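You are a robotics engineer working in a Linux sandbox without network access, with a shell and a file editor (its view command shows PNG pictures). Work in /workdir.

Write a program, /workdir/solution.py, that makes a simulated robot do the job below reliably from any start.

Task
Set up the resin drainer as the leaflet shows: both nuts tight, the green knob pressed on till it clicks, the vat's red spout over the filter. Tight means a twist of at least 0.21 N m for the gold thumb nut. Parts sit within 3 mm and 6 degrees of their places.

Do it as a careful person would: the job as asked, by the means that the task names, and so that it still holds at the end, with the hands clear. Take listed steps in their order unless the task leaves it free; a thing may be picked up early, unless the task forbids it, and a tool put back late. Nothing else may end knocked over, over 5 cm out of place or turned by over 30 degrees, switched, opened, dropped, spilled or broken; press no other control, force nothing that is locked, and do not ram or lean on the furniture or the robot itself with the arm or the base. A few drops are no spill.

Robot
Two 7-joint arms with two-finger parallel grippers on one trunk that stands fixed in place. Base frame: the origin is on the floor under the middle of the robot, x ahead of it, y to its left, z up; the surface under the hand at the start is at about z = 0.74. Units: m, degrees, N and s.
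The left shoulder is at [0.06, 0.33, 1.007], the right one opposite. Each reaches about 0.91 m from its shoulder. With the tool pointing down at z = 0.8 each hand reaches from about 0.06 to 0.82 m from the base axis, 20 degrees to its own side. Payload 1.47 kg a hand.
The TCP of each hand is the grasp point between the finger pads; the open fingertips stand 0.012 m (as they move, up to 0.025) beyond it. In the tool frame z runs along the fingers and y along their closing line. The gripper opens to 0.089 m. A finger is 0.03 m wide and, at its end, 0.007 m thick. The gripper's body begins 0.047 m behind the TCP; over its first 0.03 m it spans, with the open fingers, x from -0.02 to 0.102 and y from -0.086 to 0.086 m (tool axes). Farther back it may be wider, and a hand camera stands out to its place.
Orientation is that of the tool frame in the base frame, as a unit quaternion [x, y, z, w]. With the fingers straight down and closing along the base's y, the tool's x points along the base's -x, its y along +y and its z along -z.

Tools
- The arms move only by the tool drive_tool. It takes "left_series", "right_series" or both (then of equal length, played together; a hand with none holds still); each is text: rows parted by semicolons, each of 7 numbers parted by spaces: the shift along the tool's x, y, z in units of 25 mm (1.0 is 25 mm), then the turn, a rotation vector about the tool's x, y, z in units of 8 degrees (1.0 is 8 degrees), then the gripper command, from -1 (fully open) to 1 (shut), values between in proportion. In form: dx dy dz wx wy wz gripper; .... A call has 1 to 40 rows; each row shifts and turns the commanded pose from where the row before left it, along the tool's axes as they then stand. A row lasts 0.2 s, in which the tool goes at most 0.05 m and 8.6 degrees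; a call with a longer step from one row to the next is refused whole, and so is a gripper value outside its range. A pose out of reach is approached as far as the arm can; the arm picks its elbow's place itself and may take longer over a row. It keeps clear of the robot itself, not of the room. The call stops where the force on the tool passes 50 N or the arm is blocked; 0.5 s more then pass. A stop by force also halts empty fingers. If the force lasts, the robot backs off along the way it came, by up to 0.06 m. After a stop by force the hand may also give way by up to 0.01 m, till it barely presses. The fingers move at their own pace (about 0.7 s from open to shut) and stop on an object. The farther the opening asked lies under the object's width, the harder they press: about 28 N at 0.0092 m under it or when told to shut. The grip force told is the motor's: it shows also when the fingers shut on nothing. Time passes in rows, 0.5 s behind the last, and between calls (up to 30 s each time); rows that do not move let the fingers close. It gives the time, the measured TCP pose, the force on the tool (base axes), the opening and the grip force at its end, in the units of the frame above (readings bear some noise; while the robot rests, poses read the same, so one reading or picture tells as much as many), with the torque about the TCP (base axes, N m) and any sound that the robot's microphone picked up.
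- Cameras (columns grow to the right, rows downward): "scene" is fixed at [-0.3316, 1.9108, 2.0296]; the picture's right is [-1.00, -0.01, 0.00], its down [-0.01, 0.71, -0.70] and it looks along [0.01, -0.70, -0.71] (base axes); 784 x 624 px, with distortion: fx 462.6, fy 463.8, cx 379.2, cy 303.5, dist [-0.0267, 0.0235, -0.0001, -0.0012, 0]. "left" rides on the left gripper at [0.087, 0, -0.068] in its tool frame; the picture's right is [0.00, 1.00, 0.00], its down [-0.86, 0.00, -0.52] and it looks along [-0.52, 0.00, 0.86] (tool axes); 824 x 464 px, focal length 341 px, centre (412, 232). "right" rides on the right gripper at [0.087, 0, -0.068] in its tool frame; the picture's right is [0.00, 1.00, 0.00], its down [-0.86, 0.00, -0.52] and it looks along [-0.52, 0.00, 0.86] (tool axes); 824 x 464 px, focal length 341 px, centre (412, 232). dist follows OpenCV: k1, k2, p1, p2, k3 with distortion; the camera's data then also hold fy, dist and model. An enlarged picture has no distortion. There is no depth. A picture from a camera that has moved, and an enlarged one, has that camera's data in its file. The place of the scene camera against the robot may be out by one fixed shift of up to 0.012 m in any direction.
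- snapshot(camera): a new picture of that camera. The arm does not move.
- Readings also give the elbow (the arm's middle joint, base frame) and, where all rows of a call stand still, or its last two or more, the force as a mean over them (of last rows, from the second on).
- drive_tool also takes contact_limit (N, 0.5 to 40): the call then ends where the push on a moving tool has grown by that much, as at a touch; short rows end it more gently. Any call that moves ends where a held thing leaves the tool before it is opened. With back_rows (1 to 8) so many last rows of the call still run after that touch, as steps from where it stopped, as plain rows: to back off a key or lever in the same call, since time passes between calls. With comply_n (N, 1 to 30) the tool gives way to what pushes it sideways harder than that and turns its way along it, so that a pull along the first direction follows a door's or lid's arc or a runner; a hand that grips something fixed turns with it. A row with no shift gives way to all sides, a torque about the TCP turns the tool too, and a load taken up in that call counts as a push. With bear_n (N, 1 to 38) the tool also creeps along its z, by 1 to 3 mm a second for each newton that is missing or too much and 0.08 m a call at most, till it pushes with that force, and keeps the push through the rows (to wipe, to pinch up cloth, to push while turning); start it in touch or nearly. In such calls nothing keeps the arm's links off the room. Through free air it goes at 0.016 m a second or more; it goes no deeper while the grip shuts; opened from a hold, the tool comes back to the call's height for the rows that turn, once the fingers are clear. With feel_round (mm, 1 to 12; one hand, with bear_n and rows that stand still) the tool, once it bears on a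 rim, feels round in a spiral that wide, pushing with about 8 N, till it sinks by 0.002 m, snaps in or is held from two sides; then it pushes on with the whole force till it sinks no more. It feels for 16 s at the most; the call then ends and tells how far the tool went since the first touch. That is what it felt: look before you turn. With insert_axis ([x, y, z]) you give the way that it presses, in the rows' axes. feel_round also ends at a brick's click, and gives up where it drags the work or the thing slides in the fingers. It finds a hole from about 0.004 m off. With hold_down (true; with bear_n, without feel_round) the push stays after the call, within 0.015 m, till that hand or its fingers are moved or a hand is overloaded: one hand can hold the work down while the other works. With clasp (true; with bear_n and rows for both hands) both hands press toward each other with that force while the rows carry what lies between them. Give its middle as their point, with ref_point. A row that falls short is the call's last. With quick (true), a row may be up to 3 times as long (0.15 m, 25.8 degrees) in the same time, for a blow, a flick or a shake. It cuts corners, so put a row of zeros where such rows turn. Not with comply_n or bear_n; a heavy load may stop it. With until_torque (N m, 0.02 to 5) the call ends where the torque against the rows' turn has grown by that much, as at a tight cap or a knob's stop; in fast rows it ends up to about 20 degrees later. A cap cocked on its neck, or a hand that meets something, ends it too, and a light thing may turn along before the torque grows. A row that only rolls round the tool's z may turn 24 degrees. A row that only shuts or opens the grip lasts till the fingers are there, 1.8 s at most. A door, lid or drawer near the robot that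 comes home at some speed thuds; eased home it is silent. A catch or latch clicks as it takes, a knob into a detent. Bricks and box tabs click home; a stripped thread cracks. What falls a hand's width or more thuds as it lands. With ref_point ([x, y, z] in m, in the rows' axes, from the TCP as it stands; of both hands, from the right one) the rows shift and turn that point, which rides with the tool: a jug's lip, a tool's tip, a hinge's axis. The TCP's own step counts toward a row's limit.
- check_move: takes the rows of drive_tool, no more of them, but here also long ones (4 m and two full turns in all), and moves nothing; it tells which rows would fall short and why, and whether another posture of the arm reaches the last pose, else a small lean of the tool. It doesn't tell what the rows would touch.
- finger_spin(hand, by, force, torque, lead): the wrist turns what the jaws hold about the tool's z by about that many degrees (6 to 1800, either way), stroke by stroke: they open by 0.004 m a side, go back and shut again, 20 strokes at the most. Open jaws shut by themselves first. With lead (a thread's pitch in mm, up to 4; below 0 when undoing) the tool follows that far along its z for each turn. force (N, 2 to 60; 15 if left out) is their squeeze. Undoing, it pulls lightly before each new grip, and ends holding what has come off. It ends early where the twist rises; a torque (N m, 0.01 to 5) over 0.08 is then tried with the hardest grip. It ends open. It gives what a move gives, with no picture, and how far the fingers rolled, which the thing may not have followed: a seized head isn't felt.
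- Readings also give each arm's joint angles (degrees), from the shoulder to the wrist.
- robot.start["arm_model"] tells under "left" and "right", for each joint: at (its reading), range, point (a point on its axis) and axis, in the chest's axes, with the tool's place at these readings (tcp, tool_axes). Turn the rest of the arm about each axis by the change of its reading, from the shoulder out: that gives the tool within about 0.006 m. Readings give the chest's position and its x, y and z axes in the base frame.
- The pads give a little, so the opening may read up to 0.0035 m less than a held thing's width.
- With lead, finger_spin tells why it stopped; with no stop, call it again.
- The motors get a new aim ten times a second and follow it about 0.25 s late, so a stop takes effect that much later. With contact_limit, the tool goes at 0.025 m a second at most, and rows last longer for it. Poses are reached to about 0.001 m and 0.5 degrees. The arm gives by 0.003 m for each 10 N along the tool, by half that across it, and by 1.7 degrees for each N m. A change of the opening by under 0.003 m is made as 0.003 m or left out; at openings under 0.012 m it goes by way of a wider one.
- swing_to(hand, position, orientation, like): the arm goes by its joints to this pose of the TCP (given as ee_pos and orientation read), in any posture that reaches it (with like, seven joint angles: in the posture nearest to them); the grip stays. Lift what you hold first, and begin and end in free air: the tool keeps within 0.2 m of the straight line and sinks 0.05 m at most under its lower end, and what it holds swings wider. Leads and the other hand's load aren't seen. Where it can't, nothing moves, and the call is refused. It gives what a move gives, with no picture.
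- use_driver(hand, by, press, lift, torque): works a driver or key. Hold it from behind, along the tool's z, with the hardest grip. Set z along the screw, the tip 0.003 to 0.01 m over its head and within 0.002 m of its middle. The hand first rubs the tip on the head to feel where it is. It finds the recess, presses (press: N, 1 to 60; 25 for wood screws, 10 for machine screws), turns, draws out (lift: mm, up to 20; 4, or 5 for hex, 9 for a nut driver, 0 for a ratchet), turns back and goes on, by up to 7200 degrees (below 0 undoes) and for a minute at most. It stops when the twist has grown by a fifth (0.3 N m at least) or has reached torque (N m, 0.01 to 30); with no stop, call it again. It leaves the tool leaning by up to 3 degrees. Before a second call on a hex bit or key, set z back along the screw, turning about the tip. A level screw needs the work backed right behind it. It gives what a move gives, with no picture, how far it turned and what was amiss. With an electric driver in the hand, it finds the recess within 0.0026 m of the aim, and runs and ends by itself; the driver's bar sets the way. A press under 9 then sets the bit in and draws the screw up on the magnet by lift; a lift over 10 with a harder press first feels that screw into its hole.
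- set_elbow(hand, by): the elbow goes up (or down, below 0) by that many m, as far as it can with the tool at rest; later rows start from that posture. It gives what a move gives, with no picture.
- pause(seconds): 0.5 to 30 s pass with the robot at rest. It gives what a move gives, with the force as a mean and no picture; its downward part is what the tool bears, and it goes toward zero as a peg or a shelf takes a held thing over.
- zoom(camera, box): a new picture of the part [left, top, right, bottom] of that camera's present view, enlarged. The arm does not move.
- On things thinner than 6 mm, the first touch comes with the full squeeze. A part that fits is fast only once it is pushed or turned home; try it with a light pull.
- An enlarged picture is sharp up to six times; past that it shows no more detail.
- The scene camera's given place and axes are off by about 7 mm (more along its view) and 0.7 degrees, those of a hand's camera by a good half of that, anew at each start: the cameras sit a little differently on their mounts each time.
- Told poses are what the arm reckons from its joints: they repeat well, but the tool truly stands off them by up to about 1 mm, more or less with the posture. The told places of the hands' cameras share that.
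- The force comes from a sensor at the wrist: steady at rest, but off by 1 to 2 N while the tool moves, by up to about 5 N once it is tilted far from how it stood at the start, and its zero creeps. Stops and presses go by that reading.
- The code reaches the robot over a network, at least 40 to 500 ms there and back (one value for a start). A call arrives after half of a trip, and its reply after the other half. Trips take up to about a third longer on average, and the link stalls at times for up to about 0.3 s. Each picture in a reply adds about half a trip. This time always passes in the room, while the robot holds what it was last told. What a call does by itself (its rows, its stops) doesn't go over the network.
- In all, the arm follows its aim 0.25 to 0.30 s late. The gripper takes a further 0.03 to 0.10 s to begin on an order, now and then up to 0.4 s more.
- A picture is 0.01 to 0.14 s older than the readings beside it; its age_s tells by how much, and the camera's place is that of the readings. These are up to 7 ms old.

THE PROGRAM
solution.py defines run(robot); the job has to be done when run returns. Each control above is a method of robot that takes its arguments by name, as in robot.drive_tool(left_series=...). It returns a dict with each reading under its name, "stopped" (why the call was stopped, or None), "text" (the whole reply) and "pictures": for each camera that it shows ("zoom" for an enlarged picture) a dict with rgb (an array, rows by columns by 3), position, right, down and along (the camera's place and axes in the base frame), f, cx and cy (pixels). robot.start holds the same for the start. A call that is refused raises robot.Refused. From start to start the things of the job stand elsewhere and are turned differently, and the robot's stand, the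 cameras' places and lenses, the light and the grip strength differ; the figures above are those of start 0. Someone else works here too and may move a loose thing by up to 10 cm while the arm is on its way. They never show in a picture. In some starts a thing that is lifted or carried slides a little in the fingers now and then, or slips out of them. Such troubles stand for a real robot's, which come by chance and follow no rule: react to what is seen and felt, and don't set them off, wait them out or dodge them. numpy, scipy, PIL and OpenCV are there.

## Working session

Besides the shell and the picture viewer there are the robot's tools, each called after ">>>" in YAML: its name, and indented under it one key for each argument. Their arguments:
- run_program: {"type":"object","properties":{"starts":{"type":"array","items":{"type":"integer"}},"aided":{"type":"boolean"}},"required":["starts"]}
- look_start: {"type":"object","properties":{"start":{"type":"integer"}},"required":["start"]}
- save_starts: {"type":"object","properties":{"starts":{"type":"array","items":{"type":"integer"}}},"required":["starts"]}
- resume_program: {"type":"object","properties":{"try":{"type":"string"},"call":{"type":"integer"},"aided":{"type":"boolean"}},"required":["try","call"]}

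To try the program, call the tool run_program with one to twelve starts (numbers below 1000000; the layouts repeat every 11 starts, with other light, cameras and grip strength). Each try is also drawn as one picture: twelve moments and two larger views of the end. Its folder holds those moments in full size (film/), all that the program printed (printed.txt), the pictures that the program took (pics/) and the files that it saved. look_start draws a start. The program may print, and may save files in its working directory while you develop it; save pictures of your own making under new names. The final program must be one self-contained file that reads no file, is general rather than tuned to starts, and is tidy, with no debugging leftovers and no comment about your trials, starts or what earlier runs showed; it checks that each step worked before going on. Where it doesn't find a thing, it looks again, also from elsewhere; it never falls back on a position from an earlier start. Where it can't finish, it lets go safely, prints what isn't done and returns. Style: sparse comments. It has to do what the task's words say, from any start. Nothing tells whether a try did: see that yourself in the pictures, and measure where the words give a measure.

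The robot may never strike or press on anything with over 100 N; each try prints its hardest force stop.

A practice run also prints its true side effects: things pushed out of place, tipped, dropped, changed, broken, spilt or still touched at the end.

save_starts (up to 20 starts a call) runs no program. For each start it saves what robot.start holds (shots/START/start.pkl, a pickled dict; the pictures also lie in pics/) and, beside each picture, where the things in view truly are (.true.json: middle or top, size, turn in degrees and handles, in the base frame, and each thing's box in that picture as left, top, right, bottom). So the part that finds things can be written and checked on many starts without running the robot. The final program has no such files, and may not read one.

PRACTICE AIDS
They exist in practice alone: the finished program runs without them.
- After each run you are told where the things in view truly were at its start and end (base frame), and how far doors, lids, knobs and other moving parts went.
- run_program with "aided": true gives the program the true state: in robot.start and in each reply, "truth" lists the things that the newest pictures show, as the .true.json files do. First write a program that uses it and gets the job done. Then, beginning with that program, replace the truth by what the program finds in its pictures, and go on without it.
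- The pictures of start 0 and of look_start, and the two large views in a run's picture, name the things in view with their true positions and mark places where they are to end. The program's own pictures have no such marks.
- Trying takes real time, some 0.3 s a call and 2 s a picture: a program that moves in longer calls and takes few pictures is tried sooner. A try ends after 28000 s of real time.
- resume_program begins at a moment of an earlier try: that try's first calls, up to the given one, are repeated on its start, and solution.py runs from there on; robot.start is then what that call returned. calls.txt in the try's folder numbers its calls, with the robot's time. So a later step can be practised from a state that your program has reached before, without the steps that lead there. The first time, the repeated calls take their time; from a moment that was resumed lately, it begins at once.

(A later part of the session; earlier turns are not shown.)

>>> run_program:
  starts: [84,85,86,87,88,89,90,91,92,93,94,95]
  aided: true

```text
start 84: the program ran to its end; ended at 1180 s after 737 calls; force stops 0; side effects: none; picture: runs/037_start84/film.png
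truly, at the start (base frame, m): drainer base middle [0.566, -0.056, 0.761], turned -28.0 degrees; square post middle [0.561, 0.359, 0.837], turned -88.0 degrees; square post middle [0.564, 0.294, 0.837], turned -88.0 degrees; small brown bottle middle [0.843, 0.414, 0.79], turned 58.0 degrees; blue funnel middle [0.39, 0.286, 0.759], turned 34.0 degrees; pink filter middle [0.676, 0.449, 0.759], turned -72.0 degrees; yellow cradle middle [0.426, -0.337, 0.769], turned -158.0 degrees; small black vat middle [0.699, -0.292, 0.754], turned -12.0 degrees; orange scraper middle [0.494, 0.168, 0.808], turned -88.0 degrees; red bottle top middle [0.682, 0.368, 0.749], turned -71.0 degrees; wooden spindle middle [0.927, 0.328, 0.812], turned 158.0 degrees; short paper roll middle [0.734, 0.18, 0.795], turned 133.0 degrees; gold thumb nut middle [0.597, -0.55, 0.747], turned 103.0 degrees; gold thumb nut middle [0.676, -0.471, 0.747], turned -102.0 degrees; green knob middle [0.813, -0.024, 0.749], turned 116.0 degrees; wooden parts block middle [0.52, 0.267, 0.757], turned -88.0 degrees
truly, at the end (base frame, m): drainer base middle [0.566, -0.056, 0.761], turned -28.0 degrees; square post middle [0.504, 0.023, 0.845], turned -120.0 degrees; square post middle [0.666, -0.065, 0.845], turned -30.0 degrees; small brown bottle middle [0.547, -0.091, 0.804], turned 32.0 degrees; blue funnel middle [0.548, -0.091, 0.863], turned -118.0 degrees; pink filter middle [0.548, -0.091, 0.883], turned -115.0 degrees; yellow cradle middle [0.578, -0.033, 0.945], turned -28.0 degrees; small black vat middle [0.581, -0.027, 0.965], turned -28.0 degrees; orange scraper middle [0.443, -0.035, 0.816], turned -28.0 degrees; red bottle top middle [0.481, -0.074, 0.763], turned -114.0 degrees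; wooden spindle middle [0.635, -0.139, 0.825], turned 117.0 degrees; short paper roll middle [0.635, -0.139, 0.825], turned 89.0 degrees; gold thumb nut middle [0.666, -0.065, 0.931], turned 108.0 degrees; gold thumb nut middle [0.504, 0.023, 0.931], turned -83.0 degrees; green knob middle [0.635, -0.139, 0.896], turned 17.0 degrees
541 the knob does not go into its place; trying again
1180 The drainer is set up.

start 85: the program ran to its end; ended at 982 s after 581 calls; force stops 0; side effects: none; picture: runs/037_start85/film.png
truly, at the start (base frame, m): drainer base middle [0.518, -0.156, 0.761], turned -175.0 degrees; square post middle [0.701, 0.208, 0.837], turned -97.0 degrees; square post middle [0.694, 0.143, 0.837], turned -97.0 degrees; small brown bottle middle [0.49, 0.197, 0.79], turned -87.0 degrees; blue funnel middle [0.507, 0.107, 0.767], turned 168.0 degrees; pink filter middle [0.649, 0.392, 0.759], turned -12.0 degrees; yellow cradle middle [0.526, -0.465, 0.769], turned -104.0 degrees; small black vat middle [0.71, -0.376, 0.754], turned -4.0 degrees; orange scraper middle [0.605, 0.03, 0.808], turned -97.0 degrees; red bottle top middle [0.918, 0.275, 0.749], turned -114.0 degrees; wooden spindle middle [0.809, 0.028, 0.812], turned 58.0 degrees; short paper roll middle [0.9, 0.094, 0.795], turned -128.0 degrees; gold thumb nut middle [0.652, -0.558, 0.747], turned -114.0 degrees; gold thumb nut middle [0.667, -0.493, 0.747], turned -150.0 degrees; green knob middle [0.735, -0.137, 0.749], turned -5.0 degrees; wooden parts block middle [0.646, 0.124, 0.757], turned -97.0 degrees
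truly, at the end (base frame, m): drainer base middle [0.518, -0.156, 0.761], turned -175.0 degrees; square post middle [0.43, -0.204, 0.845], turned -177.0 degrees; square post middle [0.613, -0.187, 0.845], turned -86.0 degrees; small brown bottle middle [0.515, -0.116, 0.804], turned -111.0 degrees; blue funnel middle [0.515, -0.117, 0.863], turned -171.0 degrees; pink filter middle [0.515, -0.118, 0.883], turned -51.0 degrees; yellow cradle middle [0.52, -0.182, 0.945], turned -175.0 degrees; small black vat middle [0.521, -0.188, 0.965], turned -175.0 degrees; orange scraper middle [0.632, -0.105, 0.816], turned -175.0 degrees; red bottle top middle [0.579, -0.094, 0.763], turned -139.0 degrees; short paper roll middle [0.415, -0.125, 0.825], turned 176.0 degrees; gold thumb nut middle [0.43, -0.204, 0.931], turned -94.0 degrees; gold thumb nut middle [0.613, -0.187, 0.931], turned -143.0 degrees; green knob middle [0.415, -0.125, 0.896], turned 26.0 degrees
982 The drainer is set up.

start 86: the program ran to its end; ended at 953 s after 512 calls; force stops 0; side effects: none; picture: runs/037_start86/film.png
truly, at the start (base frame, m): drainer base middle [0.467, -0.081, 0.761], turned -15.0 degrees; square post middle [0.69, 0.281, 0.837], turned -81.0 degrees; square post middle [0.699, 0.217, 0.837], turned -81.0 degrees; small brown bottle middle [0.693, -0.062, 0.79], turned -166.0 degrees; blue funnel middle [0.728, 0.358, 0.767], turned -107.0 degrees; pink filter middle [0.478, 0.262, 0.759], turned -49.0 degrees; yellow cradle middle [0.427, -0.365, 0.769], turned -148.0 degrees; small black vat middle [0.702, -0.391, 0.754], turned -14.0 degrees; orange scraper middle [0.644, 0.084, 0.808], turned -81.0 degrees; red bottle top middle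 [0.495, 0.132, 0.749], turned 94.0 degrees; wooden spindle middle [0.769, -0.007, 0.812], turned -22.0 degrees; short paper roll middle [0.831, 0.334, 0.795], turned -174.0 degrees; gold thumb nut middle [0.651, -0.245, 0.747], turned -28.0 degrees; gold thumb nut middle [0.589, -0.616, 0.747], turned 64.0 degrees; green knob middle [0.818, 0.101, 0.749], turned 89.0 degrees; wooden parts block middle [0.659, 0.185, 0.757], turned -81.0 degrees
truly, at the end (base frame, m): drainer base middle [0.467, -0.081, 0.761], turned -15.0 degrees; square post middle [0.389, -0.018, 0.845], turned -107.0 degrees; square post middle [0.566, -0.066, 0.845], turned -107.0 degrees; small brown bottle middle [0.457, -0.119, 0.804], turned 164.0 degrees; blue funnel middle [0.457, -0.119, 0.863], turned 178.0 degrees; pink filter middle [0.458, -0.12, 0.883], turned -114.0 degrees; yellow cradle middle [0.475, -0.056, 0.945], turned -15.0 degrees; small black vat middle [0.477, -0.05, 0.966], turned -15.0 degrees; orange scraper middle [0.343, -0.089, 0.816], turned 164.0 degrees; red bottle top middle [0.389, -0.117, 0.763], turned 84.0 degrees; short paper roll middle [0.554, -0.146, 0.825], turned 128.0 degrees; gold thumb nut middle [0.389, -0.018, 0.931], turned -23.0 degrees; gold thumb nut middle [0.566, -0.066, 0.931], turned 145.0 degrees; green knob middle [0.553, -0.146, 0.896], turned 59.0 degrees
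952 The drainer is set up.

start 87: the program ran to its end; ended at 1021 s after 585 calls; force stops 0; side effects: none; picture: runs/037_start87/film.png
truly, at the start (base frame, m): drainer base middle [0.598, -0.002, 0.761], turned -10.0 degrees; square post middle [0.692, 0.454, 0.837], turned -92.0 degrees; square post middle [0.689, 0.389, 0.837], turned -92.0 degrees; small brown bottle middle [0.712, 0.176, 0.79], turned -48.0 degrees; blue funnel middle [0.503, 0.448, 0.767], turned -122.0 degrees; pink filter middle [0.539, 0.178, 0.759], turned -163.0 degrees; yellow cradle middle [0.458, -0.187, 0.769], turned 0.0 degrees; small black vat middle [0.684, -0.22, 0.754], turned 179.0 degrees; orange scraper middle [0.609, 0.269, 0.808], turned -92.0 degrees; red bottle top middle [0.909, 0.315, 0.749], turned -44.0 degrees; wooden spindle middle [0.842, 0.106, 0.812], turned 85.0 degrees; short paper roll middle [0.849, 0.528, 0.795], turned -51.0 degrees; gold thumb nut middle [0.517, -0.343, 0.747], turned 6.0 degrees; gold thumb nut middle [0.594, -0.33, 0.747], turned -178.0 degrees; green knob middle [0.764, 0.301, 0.749], turned 169.0 degrees
truly, at the end (base frame, m): drainer base middle [0.598, -0.002, 0.761], turned -10.0 degrees; square post middle [0.696, 0.021, 0.846], turned -102.0 degrees; square post middle [0.515, 0.054, 0.845], turned -102.0 degrees; small brown bottle middle [0.592, -0.041, 0.804], turned -88.0 degrees; blue funnel middle [0.592, -0.042, 0.863], turned 156.0 degrees; pink filter middle [0.592, -0.042, 0.883], turned -174.0 degrees; yellow cradle middle [0.603, 0.023, 0.945], turned -10.0 degrees; small black vat middle [0.604, 0.029, 0.965], turned -10.0 degrees; orange scraper middle [0.474, -0.019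, 0.816], turned 170.0 degrees; red bottle top middle [0.524, -0.045, 0.763], turned -85.0 degrees; short paper roll middle [0.69, -0.059, 0.825], turned -76.0 degrees; gold thumb nut middle [0.696, 0.021, 0.931], turned 75.0 degrees; gold thumb nut middle [0.515, 0.054, 0.931], turned -143.0 degrees; green knob middle [0.69, -0.059, 0.896], turned 128.0 degrees
1021 The drainer is set up.

start 88: the program ran to its end; ended at 835 s after 534 calls; force stops 0; side effects: none; picture: runs/037_start88/film.png
truly, at the start (base frame, m): drainer base middle [0.581, -0.031, 0.761], turned -170.0 degrees; square post middle [0.686, 0.344, 0.837], turned -85.0 degrees; square post middle [0.692, 0.279, 0.837], turned -85.0 degrees; small brown bottle middle [0.667, 0.438, 0.79], turned 94.0 degrees; blue funnel middle [0.833, 0.351, 0.767], turned -92.0 degrees; pink filter middle [0.45, 0.399, 0.759], turned -104.0 degrees; yellow cradle middle [0.48, -0.299, 0.769], turned 39.0 degrees; small black vat middle [0.694, -0.259, 0.754], turned 3.0 degrees; orange scraper middle [0.628, 0.15, 0.808], turned -85.0 degrees; red bottle top middle [0.914, 0.29, 0.749], turned 10.0 degrees; wooden spindle middle [0.493, 0.109, 0.812], turned 172.0 degrees; short paper roll middle [0.468, 0.274, 0.795], turned -84.0 degrees; gold thumb nut middle [0.704, -0.437, 0.747], turned 164.0 degrees; gold thumb nut middle [0.614, -0.451, 0.747], turned -177.0 degrees; green knob middle [0.803, -0.052, 0.749], turned 52.0 degrees
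truly, at the end (base frame, m): drainer base middle [0.581, -0.031, 0.761], turned -170.0 degrees; square post middle [0.498, -0.087, 0.845], turned -172.0 degrees; square post middle [0.679, -0.054, 0.845], turned -172.0 degrees; small brown bottle middle [0.574, 0.008, 0.804], turned 29.0 degrees; blue funnel middle [0.575, 0.009, 0.863], turned 159.0 degrees; pink filter middle [0.575, 0.008, 0.883], turned -169.0 degrees; yellow cradle middle [0.586, -0.056, 0.945], turned -169.0 degrees; small black vat middle [0.587, -0.062, 0.966], turned -169.0 degrees; orange scraper middle [0.688, 0.029, 0.816], turned -170.0 degrees; red bottle top middle [0.636, 0.036, 0.763], turned 20.0 degrees; short paper roll middle [0.477, -0.009, 0.825], turned -134.0 degrees; gold thumb nut middle [0.497, -0.087, 0.931], turned -155.0 degrees; green knob middle [0.476, -0.01, 0.896], turned 32.0 degrees
835 The drainer is set up.

start 89: the program ran to its end; ended at 1186 s after 683 calls; force stops 0; side effects: none; picture: runs/037_start89/film.png
truly, at the start (base frame, m): drainer base middle [0.654, -0.112, 0.761], turned -89.0 degrees; square post middle [0.599, 0.32, 0.837], turned -77.0 degrees; square post middle [0.614, 0.256, 0.837], turned -77.0 degrees; small brown bottle middle [0.743, 0.164, 0.79], turned -116.0 degrees; blue funnel middle [0.598, 0.402, 0.759], turned 162.0 degrees; pink filter middle [0.909, 0.3, 0.759], turned 156.0 degrees; yellow cradle middle [0.529, -0.397, 0.769], turned -64.0 degrees; small black vat middle [0.895, -0.112, 0.754], turned -74.0 degrees; orange scraper middle [0.568, 0.12, 0.808], turned -77.0 degrees; red bottle top middle [0.629, 0.443, 0.749], turned 176.0 degrees; wooden spindle middle [0.798,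 0.29, 0.812], turned 175.0 degrees; short paper roll middle [0.469, 0.011, 0.795], turned 30.0 degrees; gold thumb nut middle [0.668, -0.625, 0.747], turned -87.0 degrees; gold thumb nut middle [0.699, -0.414, 0.747], turned -169.0 degrees; green knob middle [0.811, 0.026, 0.749], turned -7.0 degrees; wooden parts block middle [0.576, 0.222, 0.757], turned -77.0 degrees
truly, at the end (base frame, m): drainer base middle [0.654, -0.112, 0.761], turned -89.0 degrees; square post middle [0.697, -0.203, 0.845], turned -91.0 degrees; square post middle [0.692, -0.019, 0.845], turned -91.0 degrees; small brown bottle middle [0.615, -0.112, 0.804], turned -160.0 degrees; blue funnel middle [0.616, -0.112, 0.863], turned -123.0 degrees; pink filter middle [0.616, -0.113, 0.883], turned 127.0 degrees; yellow cradle middle [0.679, -0.111, 0.945], turned -89.0 degrees; small black vat middle [0.685, -0.11, 0.966], turned -89.0 degrees; orange scraper middle [0.612, 0.003, 0.816], turned -89.0 degrees; red bottle top middle [0.597, -0.047, 0.763], turned 163.0 degrees; wooden spindle middle [0.617, -0.213, 0.825], turned 116.0 degrees; short paper roll middle [0.616, -0.212, 0.825], turned -29.0 degrees; gold thumb nut middle [0.692, -0.019, 0.931], turned -6.0 degrees; gold thumb nut middle [0.696, -0.202, 0.931], turned 139.0 degrees; green knob middle [0.617, -0.213, 0.896], turned -36.0 degrees
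635 the nut is not where it was; trying again
1186 The drainer is set up.

start 90: the program ran to its end; ended at 817 s after 510 calls; force stops 0; side effects: none; picture: runs/037_start90/film.png
truly, at the start (base frame, m): drainer base middle [0.55, -0.006, 0.761], turned 175.0 degrees; square post middle [0.673, 0.405, 0.837], turned -90.0 degrees; square post middle [0.673, 0.34, 0.837], turned -90.0 degrees; small brown bottle middle [0.657, 0.493, 0.79], turned -93.0 degrees; blue funnel middle [0.514, 0.443, 0.767], turned 150.0 degrees; pink filter middle [0.384, 0.211, 0.759], turned -179.0 degrees; yellow cradle middle [0.498, -0.355, 0.769], turned -88.0 degrees; small black vat middle [0.664, -0.205, 0.754], turned -72.0 degrees; orange scraper middle [0.598, 0.218, 0.808], turned -90.0 degrees; red bottle top middle [0.793, 0.324, 0.749], turned 118.0 degrees; wooden spindle middle [0.496, 0.122, 0.812], turned 71.0 degrees; short paper roll middle [0.873, 0.049, 0.795], turned 110.0 degrees; gold thumb nut middle [0.598, -0.357, 0.747], turned -23.0 degrees; gold thumb nut middle [0.63, -0.419, 0.747], turned -173.0 degrees; green knob middle [0.888, 0.423, 0.749], turned -111.0 degrees; leaflet middle [0.875, -0.289, 0.873], turned -89.0 degrees
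truly, at the end (base frame, m): drainer base middle [0.55, -0.006, 0.761], turned 175.0 degrees; square post middle [0.454, -0.037, 0.845], turned 172.0 degrees; square post middle [0.638, -0.054, 0.845], turned -97.0 degrees; small brown bottle middle [0.554, 0.034, 0.804], turned -128.0 degrees; blue funnel middle [0.553, 0.033, 0.863], turned 100.0 degrees; pink filter middle [0.554, 0.034, 0.883], turned 175.0 degrees; yellow cradle middle [0.547, -0.032, 0.945], turned 175.0 degrees; small black vat middle [0.546, -0.038, 0.966], turned 175.0 degrees; orange scraper middle [0.671, 0.023, 0.816], turned 174.0 degrees; red bottle top middle [0.621, 0.043, 0.763], turned 113.0 degrees; wooden spindle middle [0.454, 0.043, 0.825], turned 66.0 degrees; short paper roll middle [0.453, 0.043, 0.825], turned 163.0 degrees; gold thumb nut middle [0.454, -0.037, 0.931], turned -3.0 degrees; green knob middle [0.454, 0.043, 0.896], turned 137.0 degrees
817 The drainer is set up.

start 91: the program ran to its end; ended at 1208 s after 652 calls; force stops 0; side effects: none; picture: runs/037_start91/film.png
truly, at the start (base frame, m): drainer base middle [0.469, -0.026, 0.761], turned 13.0 degrees; square post middle [0.675, 0.328, 0.837], turned -90.0 degrees; square post middle [0.675, 0.263, 0.837], turned -90.0 degrees; small brown bottle middle [0.88, 0.417, 0.79], turned 143.0 degrees; blue funnel middle [0.857, 0.214, 0.767], turned 21.0 degrees; pink filter middle [0.484, 0.177, 0.759], turned -99.0 degrees; yellow cradle middle [0.605, -0.307, 0.769], turned 68.0 degrees; small black vat middle [0.763, -0.01, 0.754], turned -108.0 degrees; orange scraper middle [0.6, 0.141, 0.808], turned -90.0 degrees; red bottle top middle [0.524, 0.427, 0.749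], turned -32.0 degrees; wooden spindle middle [0.461, 0.318, 0.812], turned -172.0 degrees; short paper roll middle [0.758, 0.262, 0.795], turned 10.0 degrees; gold thumb nut middle [0.704, -0.509, 0.747], turned -103.0 degrees; gold thumb nut middle [0.736, -0.446, 0.747], turned 86.0 degrees; green knob middle [0.747, 0.115, 0.749], turned -13.0 degrees; wooden parts block middle [0.63, 0.238, 0.757], turned -90.0 degrees
truly, at the end (base frame, m): drainer base middle [0.469, -0.026, 0.761], turned 13.0 degrees; square post middle [0.549, 0.033, 0.846], turned -169.0 degrees; square post middle [0.37, -0.007, 0.846], turned -79.0 degrees; small brown bottle middle [0.477, -0.065, 0.804], turned 53.0 degrees; blue funnel middle [0.478, -0.065, 0.863], turned -41.0 degrees; pink filter middle [0.477, -0.065, 0.883], turned -102.0 degrees; yellow cradle middle [0.463, -0.001, 0.945], turned 13.0 degrees; small black vat middle [0.461, 0.005, 0.966], turned 13.0 degrees; short paper roll middle [0.575, -0.043, 0.825], turned 9.0 degrees; gold thumb nut middle [0.371, -0.007, 0.931], turned 13.0 degrees; gold thumb nut middle [0.549, 0.033, 0.931], turned 122.0 degrees; green knob middle [0.575, -0.043, 0.896], turned -47.0 degrees
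74 the cap has slipped out of the fingers; trying again
188 the cap is not where it was; trying again
1208 The drainer is set up.

start 92: the program ran to its end; ended at 767 s after 520 calls; force stops 0; side effects: none; picture: runs/037_start92/film.png
truly, at the start (base frame, m): drainer base middle [0.55, 0.09, 0.761], turned -14.0 degrees; square post middle [0.673, 0.455, 0.837], turned -90.0 degrees; square post middle [0.673, 0.39, 0.837], turned -90.0 degrees; small brown bottle middle [0.916, 0.247, 0.79], turned 89.0 degrees; blue funnel middle [0.836, 0.396, 0.767], turned 145.0 degrees; pink filter middle [0.476, 0.292, 0.759], turned -96.0 degrees; yellow cradle middle [0.43, -0.165, 0.769], turned 71.0 degrees; small black vat middle [0.698, -0.252, 0.754], turned -13.0 degrees; orange scraper middle [0.598, 0.267, 0.808], turned -90.0 degrees; red bottle top middle [0.753, 0.488, 0.749], turned 110.0 degrees; wooden spindle middle [0.67, -0.065, 0.812], turned -127.0 degrees; short paper roll middle [0.487, 0.486, 0.795], turned 174.0 degrees; gold thumb nut middle [0.747, -0.44, 0.747], turned 163.0 degrees; gold thumb nut middle [0.68, -0.428, 0.747], turned -151.0 degrees; green knob middle [0.808, 0.24, 0.749], turned 11.0 degrees
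truly, at the end (base frame, m): drainer base middle [0.55, 0.09, 0.761], turned -14.0 degrees; square post middle [0.649, 0.106, 0.845], turned -107.0 degrees; square post middle [0.471, 0.151, 0.845], turned 164.0 degrees; small brown bottle middle [0.54, 0.052, 0.804], turned 1.0 degrees; blue funnel middle [0.54, 0.051, 0.863], turned 130.0 degrees; pink filter middle [0.54, 0.051, 0.883], turned -100.0 degrees; yellow cradle middle [0.557, 0.115, 0.945], turned -14.0 degrees; small black vat middle [0.558, 0.121, 0.966], turned -14.0 degrees; orange scraper middle [0.428, 0.079, 0.816], turned 166.0 degrees; red bottle top middle [0.472, 0.053, 0.763], turned 21.0 degrees; short paper roll middle [0.637, 0.026, 0.825], turned 84.0 degrees; gold thumb nut middle [0.649, 0.106, 0.931], turned -176.0 degrees; gold thumb nut middle [0.471, 0.151, 0.931], turned -71.0 degrees; green knob middle [0.637, 0.027, 0.896], turned 11.0 degrees
55 the cap is not where it was; trying again
767 The drainer is set up.

start 93: the program ran to its end; ended at 1249 s after 667 calls; force stops 0; side effects: none; picture: runs/037_start93/film.png
truly, at the start (base frame, m): drainer base middle [0.653, 0.051, 0.761], turned -90.0 degrees; square post middle [0.684, 0.45, 0.837], turned -92.0 degrees; square post middle [0.682, 0.385, 0.837], turned -92.0 degrees; small brown bottle middle [0.492, 0.075, 0.79], turned -82.0 degrees; blue funnel middle [0.811, 0.188, 0.767], turned -51.0 degrees; pink filter middle [0.426, 0.189, 0.759], turned 1.0 degrees; yellow cradle middle [0.43, -0.144, 0.769], turned 177.0 degrees; small black vat middle [0.74, -0.198, 0.754], turned 0.0 degrees; orange scraper middle [0.602, 0.265, 0.808], turned -92.0 degrees; red bottle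 top middle [0.928, 0.384, 0.749], turned 24.0 degrees; wooden spindle middle [0.473, 0.378, 0.812], turned 60.0 degrees; short paper roll middle [0.616, 0.553, 0.795], turned 132.0 degrees; gold thumb nut middle [0.679, -0.374, 0.747], turned 7.0 degrees; gold thumb nut middle [0.632, -0.142, 0.747], turned 45.0 degrees; green knob middle [0.785, 0.332, 0.749], turned -14.0 degrees; wooden parts block middle [0.636, 0.362, 0.757], turned -92.0 degrees
truly, at the end (base frame, m): drainer base middle [0.653, 0.051, 0.761], turned -90.0 degrees; square post middle [0.693, 0.143, 0.846], turned -92.0 degrees; square post middle [0.693, -0.04, 0.846], turned -92.0 degrees; small brown bottle middle [0.614, 0.051, 0.804], turned -96.0 degrees; blue funnel middle [0.614, 0.051, 0.863], turned -66.0 degrees; pink filter middle [0.614, 0.051, 0.883], turned 16.0 degrees; yellow cradle middle [0.678, 0.051, 0.945], turned -89.0 degrees; small black vat middle [0.684, 0.052, 0.966], turned -89.0 degrees; orange scraper middle [0.613, 0.171, 0.816], turned -90.0 degrees; red bottle top middle [0.597, 0.117, 0.763], turned 99.0 degrees; short paper roll middle [0.613, -0.049, 0.825], turned 42.0 degrees; gold thumb nut middle [0.693, -0.04, 0.931], turned 50.0 degrees; gold thumb nut middle [0.693, 0.143, 0.931], turned 7.0 degrees; green knob middle [0.613, -0.049, 0.896], turned -59.0 degrees
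1249 The drainer is set up.

start 94: the program ran to its end; ended at 1236 s after 689 calls; force stops 0; side effects: none; picture: runs/037_start94/film.png
truly, at the start (base frame, m): drainer base middle [0.671, 0.059, 0.761], turned -94.0 degrees; square post middle [0.673, 0.455, 0.837], turned -90.0 degrees; square post middle [0.673, 0.39, 0.837], turned -90.0 degrees; small brown bottle middle [0.913, 0.184, 0.79], turned -34.0 degrees; blue funnel middle [0.739, 0.495, 0.767], turned 87.0 degrees; pink filter middle [0.412, 0.246, 0.759], turned -161.0 degrees; yellow cradle middle [0.481, -0.26, 0.769], turned -118.0 degrees; small black vat middle [0.671, -0.199, 0.754], turned 1.0 degrees; orange scraper middle [0.598, 0.268, 0.808], turned -90.0 degrees; red bottle top middle [0.596, 0.579, 0.749], turned -169.0 degrees; wooden spindle middle [0.484, 0.424, 0.812], turned 38.0 degrees; short paper roll middle [0.897, 0.376, 0.795], turned -68.0 degrees; gold thumb nut middle [0.658, -0.456, 0.747], turned 143.0 degrees; gold thumb nut middle [0.751, -0.182, 0.747], turned -175.0 degrees; green knob middle [0.491, 0.187, 0.749], turned -15.0 degrees; wooden parts block middle [0.628, 0.365, 0.757], turned -90.0 degrees
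truly, at the end (base frame, m): drainer base middle [0.671, 0.059, 0.761], turned -94.0 degrees; square post middle [0.705, -0.036, 0.846], turned 175.0 degrees; square post middle [0.717, 0.148, 0.846], turned -96.0 degrees; small brown bottle middle [0.631, 0.062, 0.804], turned -52.0 degrees; blue funnel middle [0.632, 0.062, 0.863], turned 69.0 degrees; pink filter middle [0.632, 0.061, 0.883], turned -105.0 degrees; yellow cradle middle [0.697, 0.057, 0.945], turned -94.0 degrees; small black vat middle [0.704, 0.057, 0.966], turned -93.0 degrees; orange scraper middle [0.639, 0.18, 0.816], turned -93.0 degrees; red bottle top middle [0.62, 0.128, 0.763], turned 157.0 degrees; short paper roll middle [0.624, -0.039, 0.825], turned -103.0 degrees; gold thumb nut middle [0.717, 0.149, 0.931], turned -136.0 degrees; gold thumb nut middle [0.705, -0.036, 0.932], turned -146.0 degrees; green knob middle [0.625, -0.039, 0.896], turned -79.0 degrees
1236 The drainer is set up.

start 95: the program ran to its end; ended at 899 s after 525 calls; force stops 0; side effects: none; picture: runs/037_start95/film.png
truly, at the start (base frame, m): drainer base middle [0.566, -0.056, 0.761], turned -28.0 degrees; square post middle [0.561, 0.359, 0.837], turned -88.0 degrees; square post middle [0.564, 0.294, 0.837], turned -88.0 degrees; small brown bottle middle [0.843, 0.414, 0.79], turned 58.0 degrees; blue funnel middle [0.39, 0.286, 0.759], turned 34.0 degrees; pink filter middle [0.676, 0.449, 0.759], turned -72.0 degrees; yellow cradle middle [0.426, -0.337, 0.769], turned -158.0 degrees; small black vat middle [0.699, -0.292, 0.754], turned -12.0 degrees; orange scraper middle [0.494, 0.168, 0.808], turned -88.0 degrees; red bottle top middle [0.682, 0.368,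 0.749], turned -71.0 degrees; wooden spindle middle [0.927, 0.328, 0.812], turned 158.0 degrees; short paper roll middle [0.734, 0.18, 0.795], turned 133.0 degrees; gold thumb nut middle [0.597, -0.55, 0.747], turned 103.0 degrees; gold thumb nut middle [0.676, -0.471, 0.747], turned -102.0 degrees; green knob middle [0.813, -0.024, 0.749], turned 116.0 degrees; leaflet middle [0.893, -0.319, 0.873], turned -87.0 degrees
truly, at the end (base frame, m): drainer base middle [0.566, -0.056, 0.761], turned -28.0 degrees; square post middle [0.666, -0.065, 0.845], turned -31.0 degrees; square post middle [0.504, 0.023, 0.845], turned -121.0 degrees; small brown bottle middle [0.547, -0.092, 0.804], turned -29.0 degrees; blue funnel middle [0.546, -0.092, 0.863], turned -119.0 degrees; pink filter middle [0.546, -0.093, 0.883], turned -115.0 degrees; yellow cradle middle [0.578, -0.033, 0.945], turned -28.0 degrees; small black vat middle [0.582, -0.028, 0.966], turned -28.0 degrees; orange scraper middle [0.441, -0.034, 0.816], turned -28.0 degrees; red bottle top middle [0.482, -0.073, 0.763], turned -144.0 degrees; wooden spindle middle [0.635, -0.139, 0.825], turned 114.0 degrees; short paper roll middle [0.634, -0.139, 0.825], turned 85.0 degrees; gold thumb nut middle [0.666, -0.065, 0.931], turned 169.0 degrees; gold thumb nut middle [0.504, 0.023, 0.931], turned -53.0 degrees; green knob middle [0.635, -0.139, 0.896], turned 89.0 degrees
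899 The drainer is set up.
```

View /workdir/runs/037_start91/film.png

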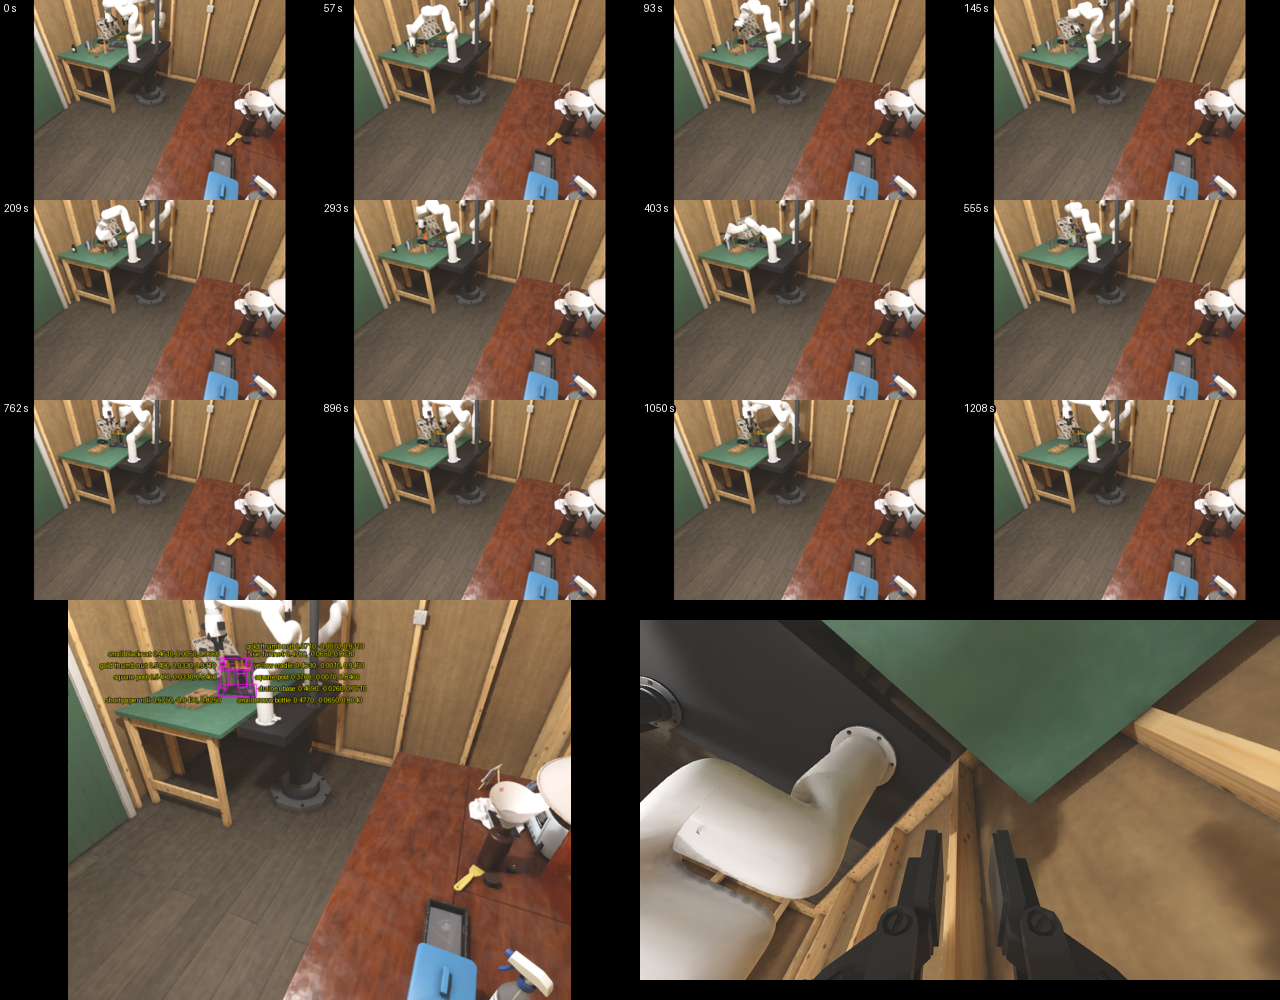

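```bash
cd /workdir && ls runs/037_start91 | grep -v '^v[0-9]' ; for s in 84 85 86 87 88 89 90 91 92 93 94 95; do echo -n "$s: "; grep -h '< tighten' runs/037_start$s/log.txt | sed -E 's/.*float64\(([-0-9.]{1,5})[0-9]*\)\).*/\1/' | tr '\n' ' '; grep -h 'HEARD' runs/037_start$s/log.txt | sed -E 's/^ *([0-9.]+).*HEARD (.{0,22}).*/[\1 \2]/' | tr '\n' ' '; tail -1 runs/037_start$s/log.txt; done
```

```text
calls.txt
film
film.png
log.txt
pics
printed.txt
solution.py
84: 0.329 0.359 [688.9 snap] 1180.2  real 1692 cpu 107 calls 737 pics 219
85: 0.309 0.289 [410.6 snap]  982.1  real 1343 cpu 65 calls 581 pics 181
86: 0.309 0.360 [383.1 snap]  952.5  real 1336 cpu 62 calls 512 pics 167
87: 0.289 0.273 [354.6 snap] 1020.7  real 1483 cpu 67 calls 585 pics 170
88: 0.289 0.301 [377.8 snap]  834.7  real 1205 cpu 76 calls 534 pics 175
89:  985.6   < tighten (0.0, np.float64(5.051663225979011e-05))  0.311 0.320 [466.7 snap] 1185.7  real 1714 cpu 88 calls 682 pics 195
90: 0.400 0.330 [343.8 snap]  817.0  real 1136 cpu 64 calls 510 pics 167
91: 0.289 0.329 [561.7 snap] 1207.9  real 1603 cpu 101 calls 649 pics 204
92: 0.321 0.339 [316.9 snap]  767.1  real 1141 cpu 70 calls 520 pics 171
93: 0.289 0.080 0.373 [433.7 snap] 1249.1  real 1773 cpu 78 calls 667 pics 185
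94: 0.310 0.302 [362.1 snap] 1236.0  real 1876 cpu 72 calls 689 pics 177
95: 0.299 0.310 [395.0 snap]  898.9  real 1284 cpu 77 calls 525 pics 169
```

```bash
cd /workdir && cat src/a_math.py src/b_kin.py src/c_shape.py
```

```text
import collections
import functools
import itertools

import cv2
import numpy as np
from scipy.sparse.csgraph import dijkstra
from scipy.spatial.transform import Rotation

HANDS = ("left", "right")
X, Y, Z = np.eye(3)
BENCH = 0.74
WIDEST = 0.0888
EYE, GAZE = np.array([0.087, 0.0, -0.068]), np.array([-0.52, 0.0, 0.86])


class Trouble(Exception):
    """A step went wrong; the caller looks again and retries."""


class Moved(Trouble):
    """Something is not where the plan had it."""


def attempt(action, *arguments):
    try:
        action(*arguments)
    except Trouble as trouble:
        print(trouble)


def other(hand):
    return HANDS[hand == "left"]


# ---------------------------------------------------------------- frames

def spin(i, j, degrees):
    a = np.radians(np.asarray(degrees, float))
    m = np.zeros(a.shape + (4, 4))
    m[...] = np.eye(4)
    m[..., i, i] = m[..., j, j] = np.cos(a)
    m[..., j, i] = np.sin(a)
    m[..., i, j] = -np.sin(a)
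    return m


def rot_x(degrees):
    return spin(1, 2, degrees)


def rot_y(degrees):
    return spin(2, 0, degrees)


def rot_z(degrees):
    return spin(0, 1, degrees)


def shift(x=0.0, y=0.0, z=0.0):
    x, y, z = np.broadcast_arrays(x, y, z)
    m = np.zeros(x.shape + (4, 4))
    m[...] = np.eye(4)
    m[..., 0, 3], m[..., 1, 3], m[..., 2, 3] = x, y, z
    return m


def frame(position, axes):
    m = np.eye(4)
    m[:3, :3], m[:3, 3] = axes, position
    return m


def twist(v):
    return frame(v[:3], Rotation.from_rotvec(v[3:]).as_matrix())


def inverse(m):
    return np.linalg.inv(m)


def apply(m, points):
    return points @ np.swapaxes(m[..., :3, :3], -1, -2) + m[..., None, :3, 3]


def unit(v):
    return v / np.maximum(np.linalg.norm(v, axis=-1, keepdims=True), 1e-12)


def wrap(degrees, period=360.0):
    return (degrees + period / 2) % period - period / 2


def heading(m):
    return np.degrees(np.arctan2(m[1, 0], m[0, 0]))


def lean(m):
    return np.degrees(np.arccos(np.clip(m[2, 2], -1, 1)))


def turn_between(a, b):
    return Rotation.from_matrix(a[:3, :3].T @ b[:3, :3]).as_rotvec()


def apart(a, b):
    return np.linalg.norm(a[:3, 3] - b[:3, 3])


def blend(a, b, s):
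    turned = a[:3, :3] @ Rotation.from_rotvec(turn_between(a, b) * s).as_matrix()
    return frame(a[:3, 3] * (1 - s) + b[:3, 3] * s, turned)


def hand_down(yaw=0.0, pitch=0.0):
    """Tool pointing down, its camera facing toward yaw; pitch lifts the fingers that way."""
    return rot_z(yaw) @ rot_y(180.0 - np.asarray(pitch, float))


# ---------------------------------------------------------------- arm kinematics

class Chain:
    """A Z-Y-Z shoulder, an offset elbow and an offset wrist, measured from the arm model."""

    def __init__(self, model, chest):
        move, points, axes = chest, [], []
        for point, axis, at in zip(model["point"], model["axis"], model["at"]):
            point, axis = np.array(point), unit(np.array(axis))
            points.append(apply(move, point[None])[0])
            axes.append(move[:3, :3] @ axis)
            turn = Rotation.from_rotvec(-np.radians(at) * axis).as_matrix()
            move = move @ frame(point - turn @ point, turn)
        tcp = apply(move, np.array([model["tcp"]]))[0]
        flat = np.array([1.0, 0.0, 1.0])
        self.shoulder = points[0]
        self.upper = (points[3] - points[0]) * flat
        self.fore = (points[5] - points[3]) * flat
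        self.hand = (tcp - points[5]) * flat
        self.sign = np.sign(np.sum(axes, axis=1))
        self.low, self.high = np.array(model["range"]).T

    def links(self, q):
        """Frames of upper arm, forearm, wrist and tool."""
        q = np.moveaxis(np.asarray(q, float) * self.sign, -1, 0)
        upper = shift(*self.shoulder) @ rot_z(q[0]) @ rot_y(q[1]) @ rot_z(q[2])
        fore = upper @ shift(*self.upper) @ rot_y(q[3])
        wrist = fore @ shift(*self.fore) @ rot_z(q[4]) @ rot_y(q[5])
        return upper, fore, wrist, wrist @ shift(*self.hand) @ rot_z(q[6] + 180.0)

    def tool(self, q):
        return self.links(q)[3]

    def room(self, q):
        return np.minimum(q - self.low, self.high - q).min(axis=-1)

    def solve(self, poses, step=6.0, margin=8.0):
        """All postures for the poses, by a sweep of the last joint: (pose index, joints)."""
        rolls = np.arange(self.low[6] + margin, self.high[6] - margin, step)
        index, roll = (a.ravel() for a in np.meshgrid(np.arange(len(poses)), rolls, indexing="ij"))
        wrist = (poses[index] @ rot_z(-roll - 180.0) @ shift(*-self.hand))[:, :3]
        line = wrist[:, :, 3] - self.shoulder
        a, b = np.linalg.norm(self.upper), np.linalg.norm(self.fore)
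        bend = ((line ** 2).sum(1) - a * a - b * b) / (2 * a * b)
        index, roll, wrist, line, bend = (v[np.abs(bend) < 0.998] for v in (index, roll, wrist, line, bend))
        elbow = np.degrees(np.arccos(bend) + np.arctan2(self.upper[0], self.upper[2])
                           - np.arctan2(self.fore[0], self.fore[2]))
        bent = rot_y(elbow)[:, :3, :3]
        v, n, hinge = unit(self.upper + bent @ self.fore), unit(line), wrist[:, :, 1]
        w = np.cross(Y, v)
        along = (n * hinge).sum(1)
        e1 = unit(hinge - n * along[:, None])
        cos = -(bent[:, :, 2] * v).sum(1) * along / ((bent[:, :, 2] * w).sum(1) * (e1 * hinge).sum(1) + 1e-12)
        found = []
        for side in (1, -1):
            m = e1 * cos[:, None] + side * np.cross(n, e1) * np.sqrt(np.maximum(1 - cos ** 2, 0))[:, None]
            upper = np.stack([n, m, np.cross(n, m)], 2) @ np.stack([v, w, np.cross(v, w)], 1)
            rest = np.swapaxes(upper @ bent, 1, 2) @ wrist[:, :, :3]
            for s in (1, -1):
                q = np.stack([np.arctan2(s * upper[:, 1, 2], s * upper[:, 0, 2]),
                              s * np.arccos(np.clip(upper[:, 2, 2], -1, 1)),
                              np.arctan2(s * upper[:, 2, 1], -s * upper[:, 2, 0]), np.radians(elbow),
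                              np.arctan2(-rest[:, 0, 1], rest[:, 1, 1]),
                              np.arctan2(-rest[:, 2, 0], rest[:, 2, 2]), np.radians(roll)], 1)
                q = np.degrees(q) * self.sign
                good = (np.abs(cos) <= 1) & (self.room(q) >= margin)
                found.append((index[good], q[good]))
        return np.concatenate([f[0] for f in found]), np.concatenate([f[1] for f in found])

    def follow(self, q, poses, rounds=4):
        """Least joint motion to nearby poses, as the arm does it: (joints, what is left in m)."""
        q = np.array(q, float)
        for k in range(rounds + 1):
            upper, fore, wrist, tool = self.links(q)
            error = np.concatenate([poses[:, :3, 3] - tool[:, :3, 3], 0.5 * np.cross(
                tool[:, :3, :3], poses[:, :3, :3], axis=1).sum(2)], 1)
            if k == rounds:
                return q, np.linalg.norm(error * [1, 1, 1, 0.2, 0.2, 0.2], axis=1)
            second = rot_z(q[:, 0] * self.sign[0])
            axes = np.stack([m[:, :3, i] for m, i in (
                (second, 2), (second, 1), (upper, 2), (fore, 1), (fore, 2), (wrist, 1), (wrist, 2))], 1)
            points = np.stack([m[:, :3, 3] for m in (upper, upper, upper, fore, wrist, wrist, tool)], 1)
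            jt = np.concatenate([np.cross(axes, tool[:, None, :3, 3] - points), axes], 2)
            step = jt @ np.linalg.solve(np.swapaxes(jt, 1, 2) @ jt + 2e-5 * np.eye(6), error[..., None])
            q += np.degrees(np.clip(step[..., 0], -0.3, 0.3)) * self.sign


# ---------------------------------------------------------------- shapes (built in mm, kept in m)

def loop(outline, z):
    outline = np.asarray(outline, float)
    return np.column_stack([outline, np.full(len(outline), z)])


def oblong(dx, dy):
    return np.array([[1, 1], [-1, 1], [-1, -1], [1, -1]]) * [dx / 2, dy / 2]


def lathe(*profile, at=(0, 0), sides=36):
    """Surface through (radius, z) points, listed outward and upward from the underside."""
    a = np.arange(sides) * 2 * np.pi / sides
    return np.array([loop(r * np.column_stack([np.cos(a), np.sin(a)]) + at, z) for r, z in profile])


def stack(*profile, at=(0, 0)):
    """The same through (dx, dy, z) rectangles."""
    return np.array([loop(oblong(dx, dy) + at, z) for dx, dy, z in profile])


def bar(*profile):
    """The same through (dx, dy, corner radius, z) rectangles with rounded corners."""
    a = np.radians(np.arange(4)[:, None] * 90 + np.linspace(0, 90, 4))
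    arcs = np.stack([np.cos(a), np.sin(a)], -1)
    return np.array([loop((oblong(dx - 2 * r, dy - 2 * r)[:, None] + r * arcs).reshape(-1, 2), z)
                     for dx, dy, r, z in profile])


def prism(outline, low, high):
    middle = np.zeros_like(outline, float) + np.mean(outline, axis=0)
    return np.array([loop(middle, low), loop(outline, low), loop(outline, high), loop(middle, high)])


def brick(dx, dy, low, high, at=(0, 0)):
    return prism(oblong(dx, dy) + at, low, high)


def slab(outline_yz, x, thickness):
    return np.roll(prism(np.array(outline_yz, float), x - thickness / 2, x + thickness / 2), 1, axis=2)


class Mesh:
    """Triangles to hide things with, and the edges that may show in a picture."""

    def __init__(self, *pieces):
        triangles, edges, sides = [], [], []
        for a in pieces:
            a = a / 1000.0
            b = np.roll(a, -1, axis=1)
            normal = unit(np.cross(b[1:] - a[:-1], a[1:] - b[:-1]))
            triangles += [np.stack([a[:-1], b[:-1], b[1:]], 2), np.stack([a[:-1], b[1:], a[1:]], 2)]
            edges += [np.stack([a[1:-1], b[1:-1]], 2), np.stack([a[:-1], a[1:]], 2)]
            sides += [np.stack([normal[:-1], normal[1:]], 2), np.stack([np.roll(normal, 1, axis=1), normal], 2)]
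        triangles, self.edges, self.sides = (np.concatenate([v.reshape(-1, *v.shape[2:]) for v in group])
                                             for group in (triangles, edges, sides))
        normals = np.cross(triangles[:, 1] - triangles[:, 0], triangles[:, 2] - triangles[:, 0])
        areas = np.linalg.norm(normals, axis=1)
        self.triangles, self.normals, self.areas = triangles[areas > 1e-9], unit(normals[areas > 1e-9]), areas[areas > 1e-9]
        self.sharp = (self.sides[:, 0] * self.sides[:, 1]).sum(1) < 0.75
        self.points = np.unique(self.triangles.reshape(-1, 3).round(5), axis=0)
        self.middle = (self.points.min(0) + self.points.max(0)) / 2
        self.radius = np.linalg.norm(self.points - self.middle, axis=1).max()

    def facing(self, eye):
        """Triangles that face the eye and edges that show to it."""
        front = ((eye - self.edges[:, :1]) * self.sides).sum(2) > 0
        shown = (front[:, 0] != front[:, 1]) | (self.sharp & front[:, 0])
        return self.triangles[((eye - self.triangles[:, 0]) * self.normals).sum(1) > 0], np.flatnonzero(shown)

    def scatter(self, count):
        """Points spread evenly over the surface, and their normals."""
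        k = np.arange(count) + 0.5
        i = np.searchsorted(np.cumsum(self.areas) / self.areas.sum(), k / count)
        u, v = np.sqrt(k * 0.7548777 % 1)[:, None], (k * 0.5698403 % 1)[:, None]
        t = self.triangles[i]
        return t[:, 0] * (1 - u) + t[:, 1] * u * (1 - v) + t[:, 2] * u * v, self.normals[i]


class Wire(Mesh):
    """Bare lines, for an outline that is always seen from the same place."""

    def __init__(self, *lines):
        super().__init__(*[np.array([line, line], float) + [[[0, 0, 0]], [[0.1, 0, 0]]] for line in lines])
        self.edges = np.concatenate([np.stack([line[:-1], line[1:]], 1) for line in lines]) / 1000

    def facing(self, eye):
        return self.triangles[:0], np.arange(len(self.edges))


def fingertip(opening):
    """How far the fingertips stand beyond the TCP."""
    return 0.055 * np.sqrt(1 - ((opening - 0.018) / 0.11) ** 2) - 0.030


def finger_mesh(opening, grow=0.0):
    w, tip, pieces = opening * 500, fingertip(opening) * 1000, []
    for s in (1, -1):
        pieces += [brick(30 + 2 * grow, 7 + 2 * grow, tip - 42, tip + grow, (0, s * (w + 3.5))),
                   brick(30 + 2 * grow, 14 + 2 * grow, tip - 42, tip - 10 + grow, (0, s * (w + 7))),
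                   brick(30 + 2 * grow, 28 + 2 * grow, tip - 64, tip - 42 + grow, (0, s * (w + 11)))]
    return Mesh(*pieces)
```

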